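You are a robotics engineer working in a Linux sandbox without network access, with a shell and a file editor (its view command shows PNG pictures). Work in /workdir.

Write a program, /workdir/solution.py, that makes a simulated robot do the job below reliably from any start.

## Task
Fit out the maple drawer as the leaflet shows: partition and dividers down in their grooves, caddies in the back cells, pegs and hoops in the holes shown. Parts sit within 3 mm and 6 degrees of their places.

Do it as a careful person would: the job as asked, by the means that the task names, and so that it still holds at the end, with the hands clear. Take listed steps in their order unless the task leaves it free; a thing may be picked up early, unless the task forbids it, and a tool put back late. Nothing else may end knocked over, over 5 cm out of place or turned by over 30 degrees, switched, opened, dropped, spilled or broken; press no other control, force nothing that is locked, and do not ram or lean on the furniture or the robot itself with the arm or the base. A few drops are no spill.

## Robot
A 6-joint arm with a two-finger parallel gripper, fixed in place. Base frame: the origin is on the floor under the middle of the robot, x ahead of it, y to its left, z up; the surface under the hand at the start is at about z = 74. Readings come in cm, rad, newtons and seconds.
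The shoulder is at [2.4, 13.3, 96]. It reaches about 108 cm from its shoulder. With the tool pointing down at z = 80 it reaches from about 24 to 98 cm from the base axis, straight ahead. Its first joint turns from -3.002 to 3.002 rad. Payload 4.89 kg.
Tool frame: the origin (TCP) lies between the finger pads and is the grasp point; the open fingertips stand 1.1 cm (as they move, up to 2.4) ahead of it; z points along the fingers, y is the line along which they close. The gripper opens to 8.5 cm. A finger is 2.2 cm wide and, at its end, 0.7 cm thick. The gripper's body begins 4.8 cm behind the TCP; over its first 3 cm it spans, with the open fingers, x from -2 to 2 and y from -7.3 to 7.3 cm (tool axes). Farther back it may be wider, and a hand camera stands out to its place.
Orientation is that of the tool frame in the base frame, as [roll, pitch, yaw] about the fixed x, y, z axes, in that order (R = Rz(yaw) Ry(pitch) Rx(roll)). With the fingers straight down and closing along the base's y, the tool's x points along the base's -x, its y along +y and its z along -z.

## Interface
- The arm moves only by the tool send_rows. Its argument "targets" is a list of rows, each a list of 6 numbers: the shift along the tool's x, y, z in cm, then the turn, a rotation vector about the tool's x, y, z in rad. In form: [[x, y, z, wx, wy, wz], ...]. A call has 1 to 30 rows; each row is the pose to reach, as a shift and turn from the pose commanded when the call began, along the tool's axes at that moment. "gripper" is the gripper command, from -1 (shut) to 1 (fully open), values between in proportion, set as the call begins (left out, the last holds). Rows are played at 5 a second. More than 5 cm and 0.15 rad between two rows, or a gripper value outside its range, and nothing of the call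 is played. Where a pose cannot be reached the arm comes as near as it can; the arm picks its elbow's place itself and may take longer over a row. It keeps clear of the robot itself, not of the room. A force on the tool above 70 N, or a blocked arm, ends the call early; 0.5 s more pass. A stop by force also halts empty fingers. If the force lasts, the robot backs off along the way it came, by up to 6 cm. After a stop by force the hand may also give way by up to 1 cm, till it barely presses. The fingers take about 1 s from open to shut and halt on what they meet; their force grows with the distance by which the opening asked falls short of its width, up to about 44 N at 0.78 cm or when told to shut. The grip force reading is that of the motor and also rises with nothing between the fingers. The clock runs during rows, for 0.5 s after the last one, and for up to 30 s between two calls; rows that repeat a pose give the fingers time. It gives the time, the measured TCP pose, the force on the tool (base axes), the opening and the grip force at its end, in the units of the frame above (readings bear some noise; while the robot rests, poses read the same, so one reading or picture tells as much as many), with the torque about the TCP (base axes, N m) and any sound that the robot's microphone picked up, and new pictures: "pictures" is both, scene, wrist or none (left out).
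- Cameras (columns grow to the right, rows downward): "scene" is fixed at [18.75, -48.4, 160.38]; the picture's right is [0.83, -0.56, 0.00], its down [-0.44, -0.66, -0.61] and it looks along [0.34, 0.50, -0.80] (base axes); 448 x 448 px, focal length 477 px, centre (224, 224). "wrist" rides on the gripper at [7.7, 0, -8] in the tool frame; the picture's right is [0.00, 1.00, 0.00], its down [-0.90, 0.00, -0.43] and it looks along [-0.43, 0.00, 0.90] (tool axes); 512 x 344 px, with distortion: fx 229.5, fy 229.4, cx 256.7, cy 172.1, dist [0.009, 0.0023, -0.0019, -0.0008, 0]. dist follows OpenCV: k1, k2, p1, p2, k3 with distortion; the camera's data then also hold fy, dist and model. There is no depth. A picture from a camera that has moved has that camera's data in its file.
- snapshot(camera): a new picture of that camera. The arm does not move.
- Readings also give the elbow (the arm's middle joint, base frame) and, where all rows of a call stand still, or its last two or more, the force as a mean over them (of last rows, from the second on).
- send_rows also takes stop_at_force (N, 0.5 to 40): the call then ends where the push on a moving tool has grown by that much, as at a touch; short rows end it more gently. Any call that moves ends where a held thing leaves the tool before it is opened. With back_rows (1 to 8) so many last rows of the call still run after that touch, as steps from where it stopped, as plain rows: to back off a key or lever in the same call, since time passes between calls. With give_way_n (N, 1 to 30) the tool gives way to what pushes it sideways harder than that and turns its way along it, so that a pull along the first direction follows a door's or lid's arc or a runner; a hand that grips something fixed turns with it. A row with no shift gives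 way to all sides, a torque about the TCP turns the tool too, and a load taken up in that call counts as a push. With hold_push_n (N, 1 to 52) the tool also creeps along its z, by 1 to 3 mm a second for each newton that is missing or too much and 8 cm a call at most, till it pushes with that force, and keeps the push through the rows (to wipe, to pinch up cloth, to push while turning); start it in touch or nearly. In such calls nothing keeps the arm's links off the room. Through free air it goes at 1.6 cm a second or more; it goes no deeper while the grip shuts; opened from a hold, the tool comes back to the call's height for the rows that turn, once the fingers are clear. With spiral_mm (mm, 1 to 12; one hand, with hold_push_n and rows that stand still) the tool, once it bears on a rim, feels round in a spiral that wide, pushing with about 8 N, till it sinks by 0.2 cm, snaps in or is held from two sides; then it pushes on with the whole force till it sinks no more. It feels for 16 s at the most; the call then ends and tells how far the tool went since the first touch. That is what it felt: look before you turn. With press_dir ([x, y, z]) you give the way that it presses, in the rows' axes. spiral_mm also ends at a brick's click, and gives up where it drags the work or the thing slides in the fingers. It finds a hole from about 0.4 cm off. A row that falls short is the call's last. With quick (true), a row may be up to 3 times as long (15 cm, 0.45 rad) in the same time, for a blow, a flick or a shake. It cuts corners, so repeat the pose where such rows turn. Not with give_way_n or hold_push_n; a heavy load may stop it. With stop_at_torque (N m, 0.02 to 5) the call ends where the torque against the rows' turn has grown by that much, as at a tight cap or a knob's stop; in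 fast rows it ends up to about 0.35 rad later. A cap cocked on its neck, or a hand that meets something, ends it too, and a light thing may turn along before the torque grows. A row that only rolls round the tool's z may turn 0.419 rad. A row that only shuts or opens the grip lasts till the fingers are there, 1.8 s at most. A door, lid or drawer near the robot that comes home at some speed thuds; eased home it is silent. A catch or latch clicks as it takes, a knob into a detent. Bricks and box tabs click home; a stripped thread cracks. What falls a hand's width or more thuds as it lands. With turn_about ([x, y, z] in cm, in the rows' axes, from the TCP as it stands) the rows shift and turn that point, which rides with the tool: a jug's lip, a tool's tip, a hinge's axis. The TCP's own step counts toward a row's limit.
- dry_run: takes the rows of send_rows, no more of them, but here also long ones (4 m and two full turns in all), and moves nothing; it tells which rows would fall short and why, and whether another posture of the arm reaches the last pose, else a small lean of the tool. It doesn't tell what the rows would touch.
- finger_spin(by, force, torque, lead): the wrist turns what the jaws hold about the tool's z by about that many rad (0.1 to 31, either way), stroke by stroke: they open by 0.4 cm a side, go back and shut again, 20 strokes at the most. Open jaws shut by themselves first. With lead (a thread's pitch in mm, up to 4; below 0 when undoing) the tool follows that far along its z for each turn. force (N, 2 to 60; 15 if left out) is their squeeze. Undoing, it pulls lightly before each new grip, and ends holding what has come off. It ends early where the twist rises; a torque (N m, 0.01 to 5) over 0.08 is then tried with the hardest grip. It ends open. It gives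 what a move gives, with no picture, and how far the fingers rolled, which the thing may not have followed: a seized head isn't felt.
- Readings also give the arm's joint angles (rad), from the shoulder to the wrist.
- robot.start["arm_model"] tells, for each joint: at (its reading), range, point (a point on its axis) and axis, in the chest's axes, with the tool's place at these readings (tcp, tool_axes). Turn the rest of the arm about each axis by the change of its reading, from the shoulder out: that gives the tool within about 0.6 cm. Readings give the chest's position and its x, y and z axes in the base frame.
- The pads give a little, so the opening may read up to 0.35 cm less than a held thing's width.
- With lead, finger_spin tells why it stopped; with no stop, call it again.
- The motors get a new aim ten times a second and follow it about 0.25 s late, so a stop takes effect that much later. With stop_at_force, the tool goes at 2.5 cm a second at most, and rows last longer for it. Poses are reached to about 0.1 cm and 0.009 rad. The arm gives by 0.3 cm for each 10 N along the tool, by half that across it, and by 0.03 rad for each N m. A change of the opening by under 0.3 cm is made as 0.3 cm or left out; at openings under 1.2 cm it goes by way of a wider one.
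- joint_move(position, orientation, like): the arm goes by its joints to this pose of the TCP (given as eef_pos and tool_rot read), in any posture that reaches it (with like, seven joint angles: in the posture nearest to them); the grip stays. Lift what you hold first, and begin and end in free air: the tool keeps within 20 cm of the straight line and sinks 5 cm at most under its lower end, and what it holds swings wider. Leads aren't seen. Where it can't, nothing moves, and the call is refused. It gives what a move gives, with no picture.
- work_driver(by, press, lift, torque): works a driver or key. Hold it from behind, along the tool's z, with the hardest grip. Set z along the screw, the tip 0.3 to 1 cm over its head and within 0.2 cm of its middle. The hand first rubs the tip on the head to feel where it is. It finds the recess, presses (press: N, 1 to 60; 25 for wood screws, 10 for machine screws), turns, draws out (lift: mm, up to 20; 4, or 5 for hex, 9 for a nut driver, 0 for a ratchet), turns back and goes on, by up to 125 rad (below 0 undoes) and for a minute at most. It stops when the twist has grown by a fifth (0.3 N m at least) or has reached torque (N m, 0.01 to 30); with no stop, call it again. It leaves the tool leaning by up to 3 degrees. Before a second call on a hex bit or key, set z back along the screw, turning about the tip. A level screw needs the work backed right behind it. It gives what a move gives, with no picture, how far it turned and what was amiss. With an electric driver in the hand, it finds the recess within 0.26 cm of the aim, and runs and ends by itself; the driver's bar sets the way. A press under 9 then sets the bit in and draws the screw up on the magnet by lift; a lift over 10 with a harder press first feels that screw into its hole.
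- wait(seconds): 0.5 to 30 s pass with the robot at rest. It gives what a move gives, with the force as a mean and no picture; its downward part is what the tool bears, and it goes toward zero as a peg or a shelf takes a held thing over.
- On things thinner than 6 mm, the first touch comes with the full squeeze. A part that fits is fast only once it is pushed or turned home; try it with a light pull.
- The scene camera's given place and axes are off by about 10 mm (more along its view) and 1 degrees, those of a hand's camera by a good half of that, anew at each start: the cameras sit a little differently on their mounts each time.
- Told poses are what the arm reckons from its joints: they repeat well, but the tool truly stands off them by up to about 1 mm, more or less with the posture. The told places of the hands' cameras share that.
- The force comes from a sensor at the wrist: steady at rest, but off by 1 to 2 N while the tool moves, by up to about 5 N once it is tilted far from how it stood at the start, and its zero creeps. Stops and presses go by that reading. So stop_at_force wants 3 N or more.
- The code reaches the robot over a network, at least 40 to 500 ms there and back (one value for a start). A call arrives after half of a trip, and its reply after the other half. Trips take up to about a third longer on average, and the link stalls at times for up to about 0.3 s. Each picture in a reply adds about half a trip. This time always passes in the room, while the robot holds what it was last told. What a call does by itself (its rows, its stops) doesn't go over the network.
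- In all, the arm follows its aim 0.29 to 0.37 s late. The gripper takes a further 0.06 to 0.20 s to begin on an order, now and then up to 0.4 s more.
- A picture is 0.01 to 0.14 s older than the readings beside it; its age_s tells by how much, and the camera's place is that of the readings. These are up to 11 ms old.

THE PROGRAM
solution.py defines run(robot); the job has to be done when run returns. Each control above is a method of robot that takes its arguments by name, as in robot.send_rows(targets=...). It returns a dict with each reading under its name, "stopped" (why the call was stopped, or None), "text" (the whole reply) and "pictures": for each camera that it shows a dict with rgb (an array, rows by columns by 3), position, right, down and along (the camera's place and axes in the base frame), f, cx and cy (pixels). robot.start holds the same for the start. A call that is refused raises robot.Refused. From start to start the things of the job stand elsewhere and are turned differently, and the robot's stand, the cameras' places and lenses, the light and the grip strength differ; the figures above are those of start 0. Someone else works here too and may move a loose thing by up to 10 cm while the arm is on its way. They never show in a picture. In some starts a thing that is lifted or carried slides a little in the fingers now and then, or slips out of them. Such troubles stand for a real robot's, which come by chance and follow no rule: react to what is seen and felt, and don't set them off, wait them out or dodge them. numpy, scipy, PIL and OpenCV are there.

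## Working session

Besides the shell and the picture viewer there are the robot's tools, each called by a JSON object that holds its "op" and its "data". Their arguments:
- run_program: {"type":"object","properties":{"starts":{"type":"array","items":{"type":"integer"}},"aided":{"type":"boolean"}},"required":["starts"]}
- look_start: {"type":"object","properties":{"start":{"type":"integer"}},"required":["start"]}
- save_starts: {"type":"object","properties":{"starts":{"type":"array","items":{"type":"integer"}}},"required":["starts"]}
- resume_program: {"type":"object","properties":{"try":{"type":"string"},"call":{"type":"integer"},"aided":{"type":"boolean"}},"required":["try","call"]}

Start 0 reads:
clock: 0.0
eef_pos: [48.19, 25.43, 101.44]
tool_rot: [-3.142, 0.0, -3.141]
wrist_force: [0.0, 0.0, 0.0]
wrist_torque: [0.0, 0.0, 0.0]
width: 8.53
gripper_force: 0.0
joint angles: [0.267, 0.009, 0.0, 1.895, 1.904, 1.571, 0.267]
elbow: [6.2, 0.81, 138.51]
chest position: [-0.01, 0.01, 96.02]
chest axes: [[1.0, 0.0, 0.0], [0.0, 1.0, 0.0], [0.0, 0.0, 1.0]]
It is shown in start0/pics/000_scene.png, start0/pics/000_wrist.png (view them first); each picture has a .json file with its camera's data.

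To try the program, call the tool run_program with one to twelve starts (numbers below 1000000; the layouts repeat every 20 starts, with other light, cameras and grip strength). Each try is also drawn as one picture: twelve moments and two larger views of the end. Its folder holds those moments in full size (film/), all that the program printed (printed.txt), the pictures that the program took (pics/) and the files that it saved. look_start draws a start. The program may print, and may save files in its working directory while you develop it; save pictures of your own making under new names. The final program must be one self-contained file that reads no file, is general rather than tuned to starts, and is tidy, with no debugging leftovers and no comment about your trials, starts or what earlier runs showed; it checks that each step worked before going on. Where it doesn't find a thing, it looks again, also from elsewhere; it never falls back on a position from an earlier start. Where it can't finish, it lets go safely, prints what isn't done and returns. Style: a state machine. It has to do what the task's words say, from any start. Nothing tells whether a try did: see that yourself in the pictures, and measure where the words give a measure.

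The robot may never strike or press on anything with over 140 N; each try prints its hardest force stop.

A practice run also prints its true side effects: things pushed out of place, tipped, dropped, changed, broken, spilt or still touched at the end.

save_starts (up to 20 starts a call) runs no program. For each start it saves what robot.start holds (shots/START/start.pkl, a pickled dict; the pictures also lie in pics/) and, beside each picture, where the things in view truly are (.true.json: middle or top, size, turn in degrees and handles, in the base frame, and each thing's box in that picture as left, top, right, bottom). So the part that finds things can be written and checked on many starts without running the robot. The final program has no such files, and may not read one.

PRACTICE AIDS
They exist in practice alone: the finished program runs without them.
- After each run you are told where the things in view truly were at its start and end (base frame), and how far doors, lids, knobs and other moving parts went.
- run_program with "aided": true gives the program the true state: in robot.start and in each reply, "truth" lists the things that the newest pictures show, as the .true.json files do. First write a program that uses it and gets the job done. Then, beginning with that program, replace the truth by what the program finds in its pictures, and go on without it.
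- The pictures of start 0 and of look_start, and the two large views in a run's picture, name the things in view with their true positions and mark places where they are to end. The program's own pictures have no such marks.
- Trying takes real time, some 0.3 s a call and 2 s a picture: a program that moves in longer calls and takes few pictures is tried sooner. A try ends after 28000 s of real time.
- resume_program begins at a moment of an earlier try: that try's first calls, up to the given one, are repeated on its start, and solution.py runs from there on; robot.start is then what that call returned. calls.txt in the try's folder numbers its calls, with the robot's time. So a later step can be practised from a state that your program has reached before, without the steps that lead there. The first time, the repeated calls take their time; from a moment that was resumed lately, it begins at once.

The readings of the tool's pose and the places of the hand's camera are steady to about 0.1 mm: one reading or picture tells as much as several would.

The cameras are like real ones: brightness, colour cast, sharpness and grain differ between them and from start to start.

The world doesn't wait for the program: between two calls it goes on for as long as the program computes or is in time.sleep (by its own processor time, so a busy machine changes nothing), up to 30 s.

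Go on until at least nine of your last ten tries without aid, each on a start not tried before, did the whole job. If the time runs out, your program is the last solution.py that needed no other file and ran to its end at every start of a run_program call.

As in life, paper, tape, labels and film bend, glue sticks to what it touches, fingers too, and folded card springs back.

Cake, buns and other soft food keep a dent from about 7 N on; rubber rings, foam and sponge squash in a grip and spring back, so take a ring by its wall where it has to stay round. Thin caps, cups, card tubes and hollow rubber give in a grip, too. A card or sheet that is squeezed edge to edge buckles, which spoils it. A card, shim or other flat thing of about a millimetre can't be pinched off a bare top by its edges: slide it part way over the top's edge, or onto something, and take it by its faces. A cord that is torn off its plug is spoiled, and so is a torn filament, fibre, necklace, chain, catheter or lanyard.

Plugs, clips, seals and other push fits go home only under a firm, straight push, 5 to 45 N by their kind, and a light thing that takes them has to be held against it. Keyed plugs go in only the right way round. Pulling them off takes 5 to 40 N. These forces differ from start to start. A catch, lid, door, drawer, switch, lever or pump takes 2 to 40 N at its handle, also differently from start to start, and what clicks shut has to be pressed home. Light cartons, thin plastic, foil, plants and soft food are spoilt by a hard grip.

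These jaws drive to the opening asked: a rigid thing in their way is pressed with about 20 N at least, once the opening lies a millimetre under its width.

```bash
cd /workdir; ls -laR . | head -50; cat start0/pics/*.json; nproc; free -g; python3 -c "import cv2, numpy, scipy; print(cv2.__version__, numpy.__version__, scipy.__version__)"; python3 --version
```

```text
.:
total 16
drwxr-xr-x  4 agent agent 4096 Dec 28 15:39 .
drwxr-xr-x 22 root  root  4096 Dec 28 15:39 ..
drwxr-xr-x  2 agent agent 4096 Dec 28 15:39 pics
drwxr-xr-x  3 agent agent 4096 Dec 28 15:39 start0

./pics:
total 8
drwxr-xr-x 2 agent agent 4096 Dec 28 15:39 .
drwxr-xr-x 4 agent agent 4096 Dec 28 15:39 ..

./start0:
total 12
drwxr-xr-x 3 agent agent 4096 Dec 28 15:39 .
drwxr-xr-x 4 agent agent 4096 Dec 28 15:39 ..
drwxr-xr-x 2 agent agent 4096 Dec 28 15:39 pics

./start0/pics:
total 588
drwxr-xr-x 2 agent agent   4096 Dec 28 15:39 .
drwxr-xr-x 3 agent agent   4096 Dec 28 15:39 ..
-rw-r--r-- 1 agent agent    195 Jan  1  1970 000_scene.json
-rw-r--r-- 1 agent agent 331561 Jan  1  1970 000_scene.png
-rw-r--r-- 1 agent agent    272 Jan  1  1970 000_wrist.json
-rw-r--r-- 1 agent agent 252678 Jan  1  1970 000_wrist.png
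{"position": [18.75, -48.4, 160.38], "right": [0.8292, -0.5589, 0.0], "down": [-0.4446, -0.6596, -0.606], "along": [0.3387, 0.5025, -0.7955], "f": 477.1, "cx": 224.0, "cy": 224.0, "age_s": 0.043}{"position": [40.49, 25.47, 109.36], "right": [0.0003, 1.0, -0.0018], "down": [0.9022, 0.0004, 0.4313], "along": [0.4313, -0.0017, -0.9022], "f": 229.5, "cx": 256.7, "cy": 172.1, "fy": 229.4, "dist": [0.009, 0.0023, -0.0019, -0.0008, 0], "model": "radial", "age_s": 0.034}2
               total        used        free      shared  buff/cache   available
Mem:               3           0           3           0           0           3
Swap:              0           0           0
4.12.0 2.3.5 1.16.1
Python 3.13.15
```

View /workdir/start0/pics/000_scene.png

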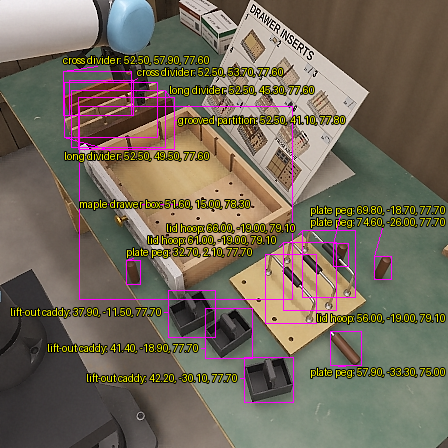

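View /workdir/start0/pics/000_wrist.png

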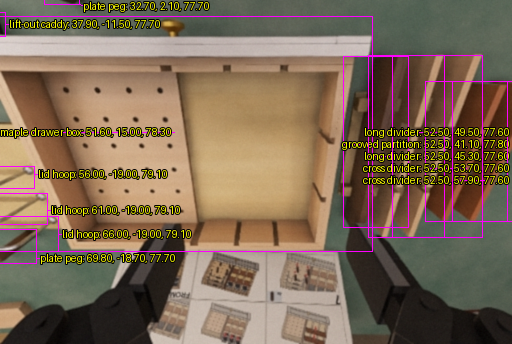

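{"op": "save_starts", "data": {"starts": [0,1,2,3,4,5,6,7,8,9,10,11,12,13,14,15,16,17,18,19]}}

```text
shots/0: start.pkl, pics/000_scene.true.json, pics/000_wrist.true.json
shots/1: start.pkl, pics/000_scene.true.json, pics/000_wrist.true.json
shots/2: start.pkl, pics/000_scene.true.json, pics/000_wrist.true.json
shots/3: start.pkl, pics/000_scene.true.json, pics/000_wrist.true.json
shots/4: start.pkl, pics/000_scene.true.json, pics/000_wrist.true.json
shots/5: start.pkl, pics/000_scene.true.json, pics/000_wrist.true.json
shots/6: start.pkl, pics/000_scene.true.json, pics/000_wrist.true.json
shots/7: start.pkl, pics/000_scene.true.json, pics/000_wrist.true.json
shots/8: start.pkl, pics/000_scene.true.json, pics/000_wrist.true.json
shots/9: start.pkl, pics/000_scene.true.json, pics/000_wrist.true.json
shots/10: start.pkl, pics/000_scene.true.json, pics/000_wrist.true.json
shots/11: start.pkl, pics/000_scene.true.json, pics/000_wrist.true.json
shots/12: start.pkl, pics/000_scene.true.json, pics/000_wrist.true.json
shots/13: start.pkl, pics/000_scene.true.json, pics/000_wrist.true.json
shots/14: start.pkl, pics/000_scene.true.json, pics/000_wrist.true.json
shots/15: start.pkl, pics/000_scene.true.json, pics/000_wrist.true.json
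shots/16: start.pkl, pics/000_scene.true.json, pics/000_wrist.true.json
shots/17: start.pkl, pics/000_scene.true.json, pics/000_wrist.true.json
shots/18: start.pkl, pics/000_scene.true.json, pics/000_wrist.true.json
shots/19: start.pkl, pics/000_scene.true.json, pics/000_wrist.true.json
```

{"op": "look_start", "data": {"start": 1}}

```text
clock: 0.0
eef_pos: [40.75, -23.61, 106.67]
tool_rot: [3.141, 0.0, -3.14]
wrist_force: [0.0, 0.0, 0.0]
wrist_torque: [0.0, 0.0, 0.0]
width: 8.53
gripper_force: 0.1
joint angles: [-0.922, -0.209, 0.0, 1.951, 1.744, 1.571, -0.923]
elbow: [1.22, 7.51, 137.61]
chest position: [-0.01, -0.03, 95.98]
chest axes: [[1.0, 0.0004, 0.0], [-0.0004, 1.0, 0.0], [0.0, 0.0, 1.0]]
pictures: runs/002_start1/pics/000_scene.png, runs/002_start1/pics/000_wrist.png
```

```bash
cd /workdir; ls -R shots/0 runs; cat shots/0/pics/000_scene.true.json; echo; cat shots/0/pics/000_wrist.true.json; python3 -c "
import pickle
d=pickle.load(open('shots/0/start.pkl','rb'))
for k,v in d.items():
    if k=='pictures':
        for c,p in v.items(): print(c,{a:(b if a!='rgb' else b.shape) for a,b in p.items()})
    else: print(k,v)
"
```

```text
runs:
002_start1

runs/002_start1:
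pics

runs/002_start1/pics:
000_scene.json
000_scene.png
000_wrist.json
000_wrist.png

shots/0:
pics
start.pkl

shots/0/pics:
000_scene.json
000_scene.png
000_scene.true.json
000_wrist.json
000_wrist.png
000_wrist.true.json
{"time_s": 0.0, "things": [{"name": "maple drawer box", "centre": [51.6, 15.0, 78.3], "size": [43.0, 31.8, 8.6], "yaw": -90.0, "tilt": 0, "foot_top_z": [74.0, 82.6], "box": [79, 106, 292, 299]}, {"name": "grooved partition", "centre": [52.5, 41.1, 77.8], "size": [26.0, 1.2, 6.0], "yaw": 0.0, "tilt": 0, "foot_top_z": [74.8, 80.8], "box": [78, 97, 174, 149]}, {"name": "long divider", "centre": [52.5, 45.3, 77.6], "size": [26.0, 0.8, 5.6], "yaw": 0.0, "tilt": 0, "foot_top_z": [74.8, 80.4], "box": [71, 90, 165, 147]}, {"name": "cross divider", "centre": [52.5, 53.7, 77.6], "size": [19.6, 0.8, 5.6], "yaw": 0.0, "tilt": 0, "foot_top_z": [74.8, 80.4], "box": [69, 80, 133, 115]}, {"name": "long divider", "centre": [52.5, 49.5, 77.6], "size": [26.0, 0.8, 5.6], "yaw": 0.0, "tilt": 0, "foot_top_z": [74.8, 80.4], "box": [64, 82, 157, 137]}, {"name": "cross divider", "centre": [52.5, 57.9, 77.6], "size": [19.6, 0.8, 5.6], "yaw": 0.0, "tilt": 0, "foot_top_z": [74.8, 80.4], "box": [63, 71, 131, 115]}, {"name": "plate peg", "centre": [32.7, 2.1, 77.7], "size": [2.0, 2.0, 7.5], "yaw": -155.0, "tilt": 0, "foot_top_z": [74.0, 81.5], "box": [126, 260, 140, 284]}, {"name": "plate peg", "centre": [74.6, -26.0, 77.7], "size": [2.0, 2.0, 7.5], "yaw": 91.0, "tilt": 0, "foot_top_z": [74.0, 81.5], "box": [374, 256, 391, 279]}, {"name": "plate peg", "centre": [69.8, -18.7, 77.7], "size": [2.0, 2.0, 7.5], "yaw": -12.0, "tilt": 0, "foot_top_z": [74.0, 81.5], "box": [333, 243, 348, 266]}, {"name": "plate peg", "centre": [57.9, -33.3, 75.0], "size": [2.0, 2.0, 7.5], "yaw": -1.0, "tilt":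 90, "foot_top_z": [73.6, 76.4], "box": [330, 331, 361, 365]}, {"name": "lid hoop", "centre": [56.0, -19.0, 79.1], "size": [14.4, 1.5, 8.9], "yaw": -90.0, "tilt": 0, "foot_top_z": [74.6, 83.5], "box": [265, 254, 316, 323]}, {"name": "lid hoop", "centre": [61.0, -19.0, 79.1], "size": [14.4, 1.5, 8.9], "yaw": -90.0, "tilt": 0, "foot_top_z": [74.6, 83.5], "box": [283, 242, 336, 310]}, {"name": "lid hoop", "centre": [66.0, -19.0, 79.1], "size": [14.4, 1.5, 8.9], "yaw": -90.0, "tilt": 0, "foot_top_z": [74.6, 83.5], "box": [302, 230, 355, 297]}, {"name": "lift-out caddy", "centre": [37.9, -11.5, 77.7], "size": [5.3, 7.3, 7.4], "yaw": -95.0, "tilt": 0, "foot_top_z": [74.0, 81.4], "box": [168, 290, 215, 337]}, {"name": "lift-out caddy", "centre": [41.4, -18.9, 77.7], "size": [5.3, 7.3, 7.4], "yaw": -89.0, "tilt": 0, "foot_top_z": [74.0, 81.4], "box": [205, 308, 252, 358]}, {"name": "lift-out caddy", "centre": [42.2, -30.1, 77.7], "size": [5.3, 7.3, 7.4], "yaw": -111.0, "tilt": 0, "foot_top_z": [74.0, 81.4], "box": [244, 357, 293, 402]}]}
{"time_s": 0.0, "things": [{"name": "maple drawer box", "centre": [51.6, 15.0, 78.3], "size": [43.0, 31.8, 8.6], "yaw": -90.0, "tilt": 0, "foot_top_z": [74.0, 82.6], "box": [-7, 16, 372, 251]}, {"name": "grooved partition", "centre": [52.5, 41.1, 77.8], "size": [26.0, 1.2, 6.0], "yaw": 0.0, "tilt": 0, "foot_top_z": [74.8, 80.8], "box": [343, 56, 408, 227]}, {"name": "long divider", "centre": [52.5, 45.3, 77.6], "size": [26.0, 0.8, 5.6], "yaw": 0.0, "tilt": 0, "foot_top_z": [74.8, 80.4], "box": [368, 55, 444, 237]}, {"name": "cross divider", "centre": [52.5, 53.7, 77.6], "size": [19.6, 0.8, 5.6], "yaw": 0.0, "tilt": 0, "foot_top_z": [74.8, 80.4], "box": [425, 81, 507, 221]}, {"name": "long divider", "centre": [52.5, 49.5, 77.6], "size": [26.0, 0.8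, 5.6], "yaw": 0.0, "tilt": 0, "foot_top_z": [74.8, 80.4], "box": [392, 55, 482, 237]}, {"name": "cross divider", "centre": [52.5, 57.9, 77.6], "size": [19.6, 0.8, 5.6], "yaw": 0.0, "tilt": 0, "foot_top_z": [74.8, 80.4], "box": [452, 81, 517, 221]}, {"name": "plate peg", "centre": [32.7, 2.1, 77.7], "size": [2.0, 2.0, 7.5], "yaw": -155.0, "tilt": 0, "foot_top_z": [74.0, 81.5], "box": [44, -5, 79, 4]}, {"name": "plate peg", "centre": [74.6, -26.0, 77.7], "size": [2.0, 2.0, 7.5], "yaw": 91.0, "tilt": 0, "foot_top_z": [74.0, 81.5]}, {"name": "plate peg", "centre": [69.8, -18.7, 77.7], "size": [2.0, 2.0, 7.5], "yaw": -12.0, "tilt": 0, "foot_top_z": [74.0, 81.5], "box": [-4, 229, 36, 263]}, {"name": "plate peg", "centre": [57.9, -33.3, 75.0], "size": [2.0, 2.0, 7.5], "yaw": -1.0, "tilt": 90, "foot_top_z": [73.6, 76.4]}, {"name": "lid hoop", "centre": [56.0, -19.0, 79.1], "size": [14.4, 1.5, 8.9], "yaw": -90.0, "tilt": 0, "foot_top_z": [74.6, 83.5], "box": [-4, 166, 34, 188]}, {"name": "lid hoop", "centre": [61.0, -19.0, 79.1], "size": [14.4, 1.5, 8.9], "yaw": -90.0, "tilt": 0, "foot_top_z": [74.6, 83.5], "box": [-4, 193, 47, 224]}, {"name": "lid hoop", "centre": [66.0, -19.0, 79.1], "size": [14.4, 1.5, 8.9], "yaw": -90.0, "tilt": 0, "foot_top_z": [74.6, 83.5], "box": [-4, 216, 58, 251]}, {"name": "lift-out caddy", "centre": [37.9, -11.5, 77.7], "size": [5.3, 7.3, 7.4], "yaw": -95.0, "tilt": 0, "foot_top_z": [74.0, 81.4], "box": [-7, 12, 5, 36]}, {"name": "lift-out caddy", "centre": [41.4, -18.9, 77.7], "size": [5.3, 7.3, 7.4], "yaw": -89.0, "tilt": 0, "foot_top_z": [74.0, 81.4]}, {"name": "lift-out caddy", "centre": [42.2, -30.1, 77.7], "size": [5.3, 7.3, 7.4], "yaw": -111.0, "tilt": 0, "foot_top_z": [74.0, 81.4]}]}stopped None
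text clock: 0.0
eef_pos: [48.19, 25.43, 101.44]
tool_rot: [-3.142, 0.0, -3.141]
wrist_force: [0.0, 0.0, 0.0]
wrist_torque: [0.0, 0.0, 0.0]
width: 8.53
gripper_force: 0.0
joint angles: [0.267, 0.009, 0.0, 1.895, 1.904, 1.571, 0.267]
elbow: [6.2, 0.81, 138.51]
chest position: [-0.01, 0.01, 96.02]
chest axes: [[1.0, 0.0, 0.0], [0.0, 1.0, 0.0], [0.0, 0.0, 1.0]]
clock 0.0
eef_pos [48.19, 25.43, 101.44]
tool_rot [-3.142, 0.0, -3.141]
wrist_force [0.0, 0.0, 0.0]
wrist_torque [0.0, 0.0, 0.0]
width 8.53
gripper_force 0.0
joint angles [0.267, 0.009, 0.0, 1.895, 1.904, 1.571, 0.267]
elbow [6.2, 0.81, 138.51]
chest position [-0.01, 0.01, 96.02]
chest axes [[1.0, 0.0, 0.0], [0.0, 1.0, 0.0], [0.0, 0.0, 1.0]]
scene {'position': array([ 18.75, -48.4 , 160.38]), 'right': array([ 0.8292, -0.5589,  0.    ]), 'down': array([-0.4446, -0.6596, -0.606 ]), 'along': array([ 0.3387,  0.5025, -0.7955]), 'f': 477.1, 'cx': 224.0, 'cy': 224.0, 'age_s': 0.043, 'rgb': (448, 448, 3)}
wrist {'position': array([ 40.49,  25.47, 109.36]), 'right': array([ 3.0e-04,  1.0e+00, -1.8e-03]), 'down': array([9.022e-01, 4.000e-04, 4.313e-01]), 'along': array([ 0.4313, -0.0017, -0.9022]), 'f': 229.5, 'cx': 256.7, 'cy': 172.1, 'fy': 229.4, 'dist': array([ 0.009 ,  0.0023, -0.0019, -0.0008,  0.    ]), 'model': 'radial', 'age_s': 0.034, 'rgb': (344, 512, 3)}
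arm_model {'at': [0.26704, 0.00925, 0.0, 1.8956, 1.90468, 1.57097, 0.26651], 'range': [[-2.96706, 2.96706], [-1.65806, 1.95477], [0.0, 0.0], [0.03491, 2.86234], [-1.15192, 4.76475], [-2.96706, 2.96706], [-3.05433, 3.05433]], 'point': [[6.0, 0.0, 0.0], [2.36, 13.31, 0.0], [2.36, 13.31, 0.0], [6.2, 0.78, 42.5], [41.92, 10.55, 29.64], [38.56, 22.8, 29.64], [48.21, 25.44, 19.64]], 'axis': [[0.0, 0.0, 1.0], [-0.2638, 0.9646, 0.0], [0.0, 0.0, 0.0], [-0.2638, 0.9646, 0.0], [0.2638, -0.9646, 0.0], [-0.9646, -0.2638, 0.0003], [-0.0003, -0.0002, -1.0]], 'slides': [False, False, False, False, False, False, False], 'tcp': [48.2, 25.43, 5.43], 'tool_axes': [[-1.0, -0.0006, 0.0003], [-0.0006, 1.0, -0.0002], [-0.0003, -0.0002, -1.0]]}
```

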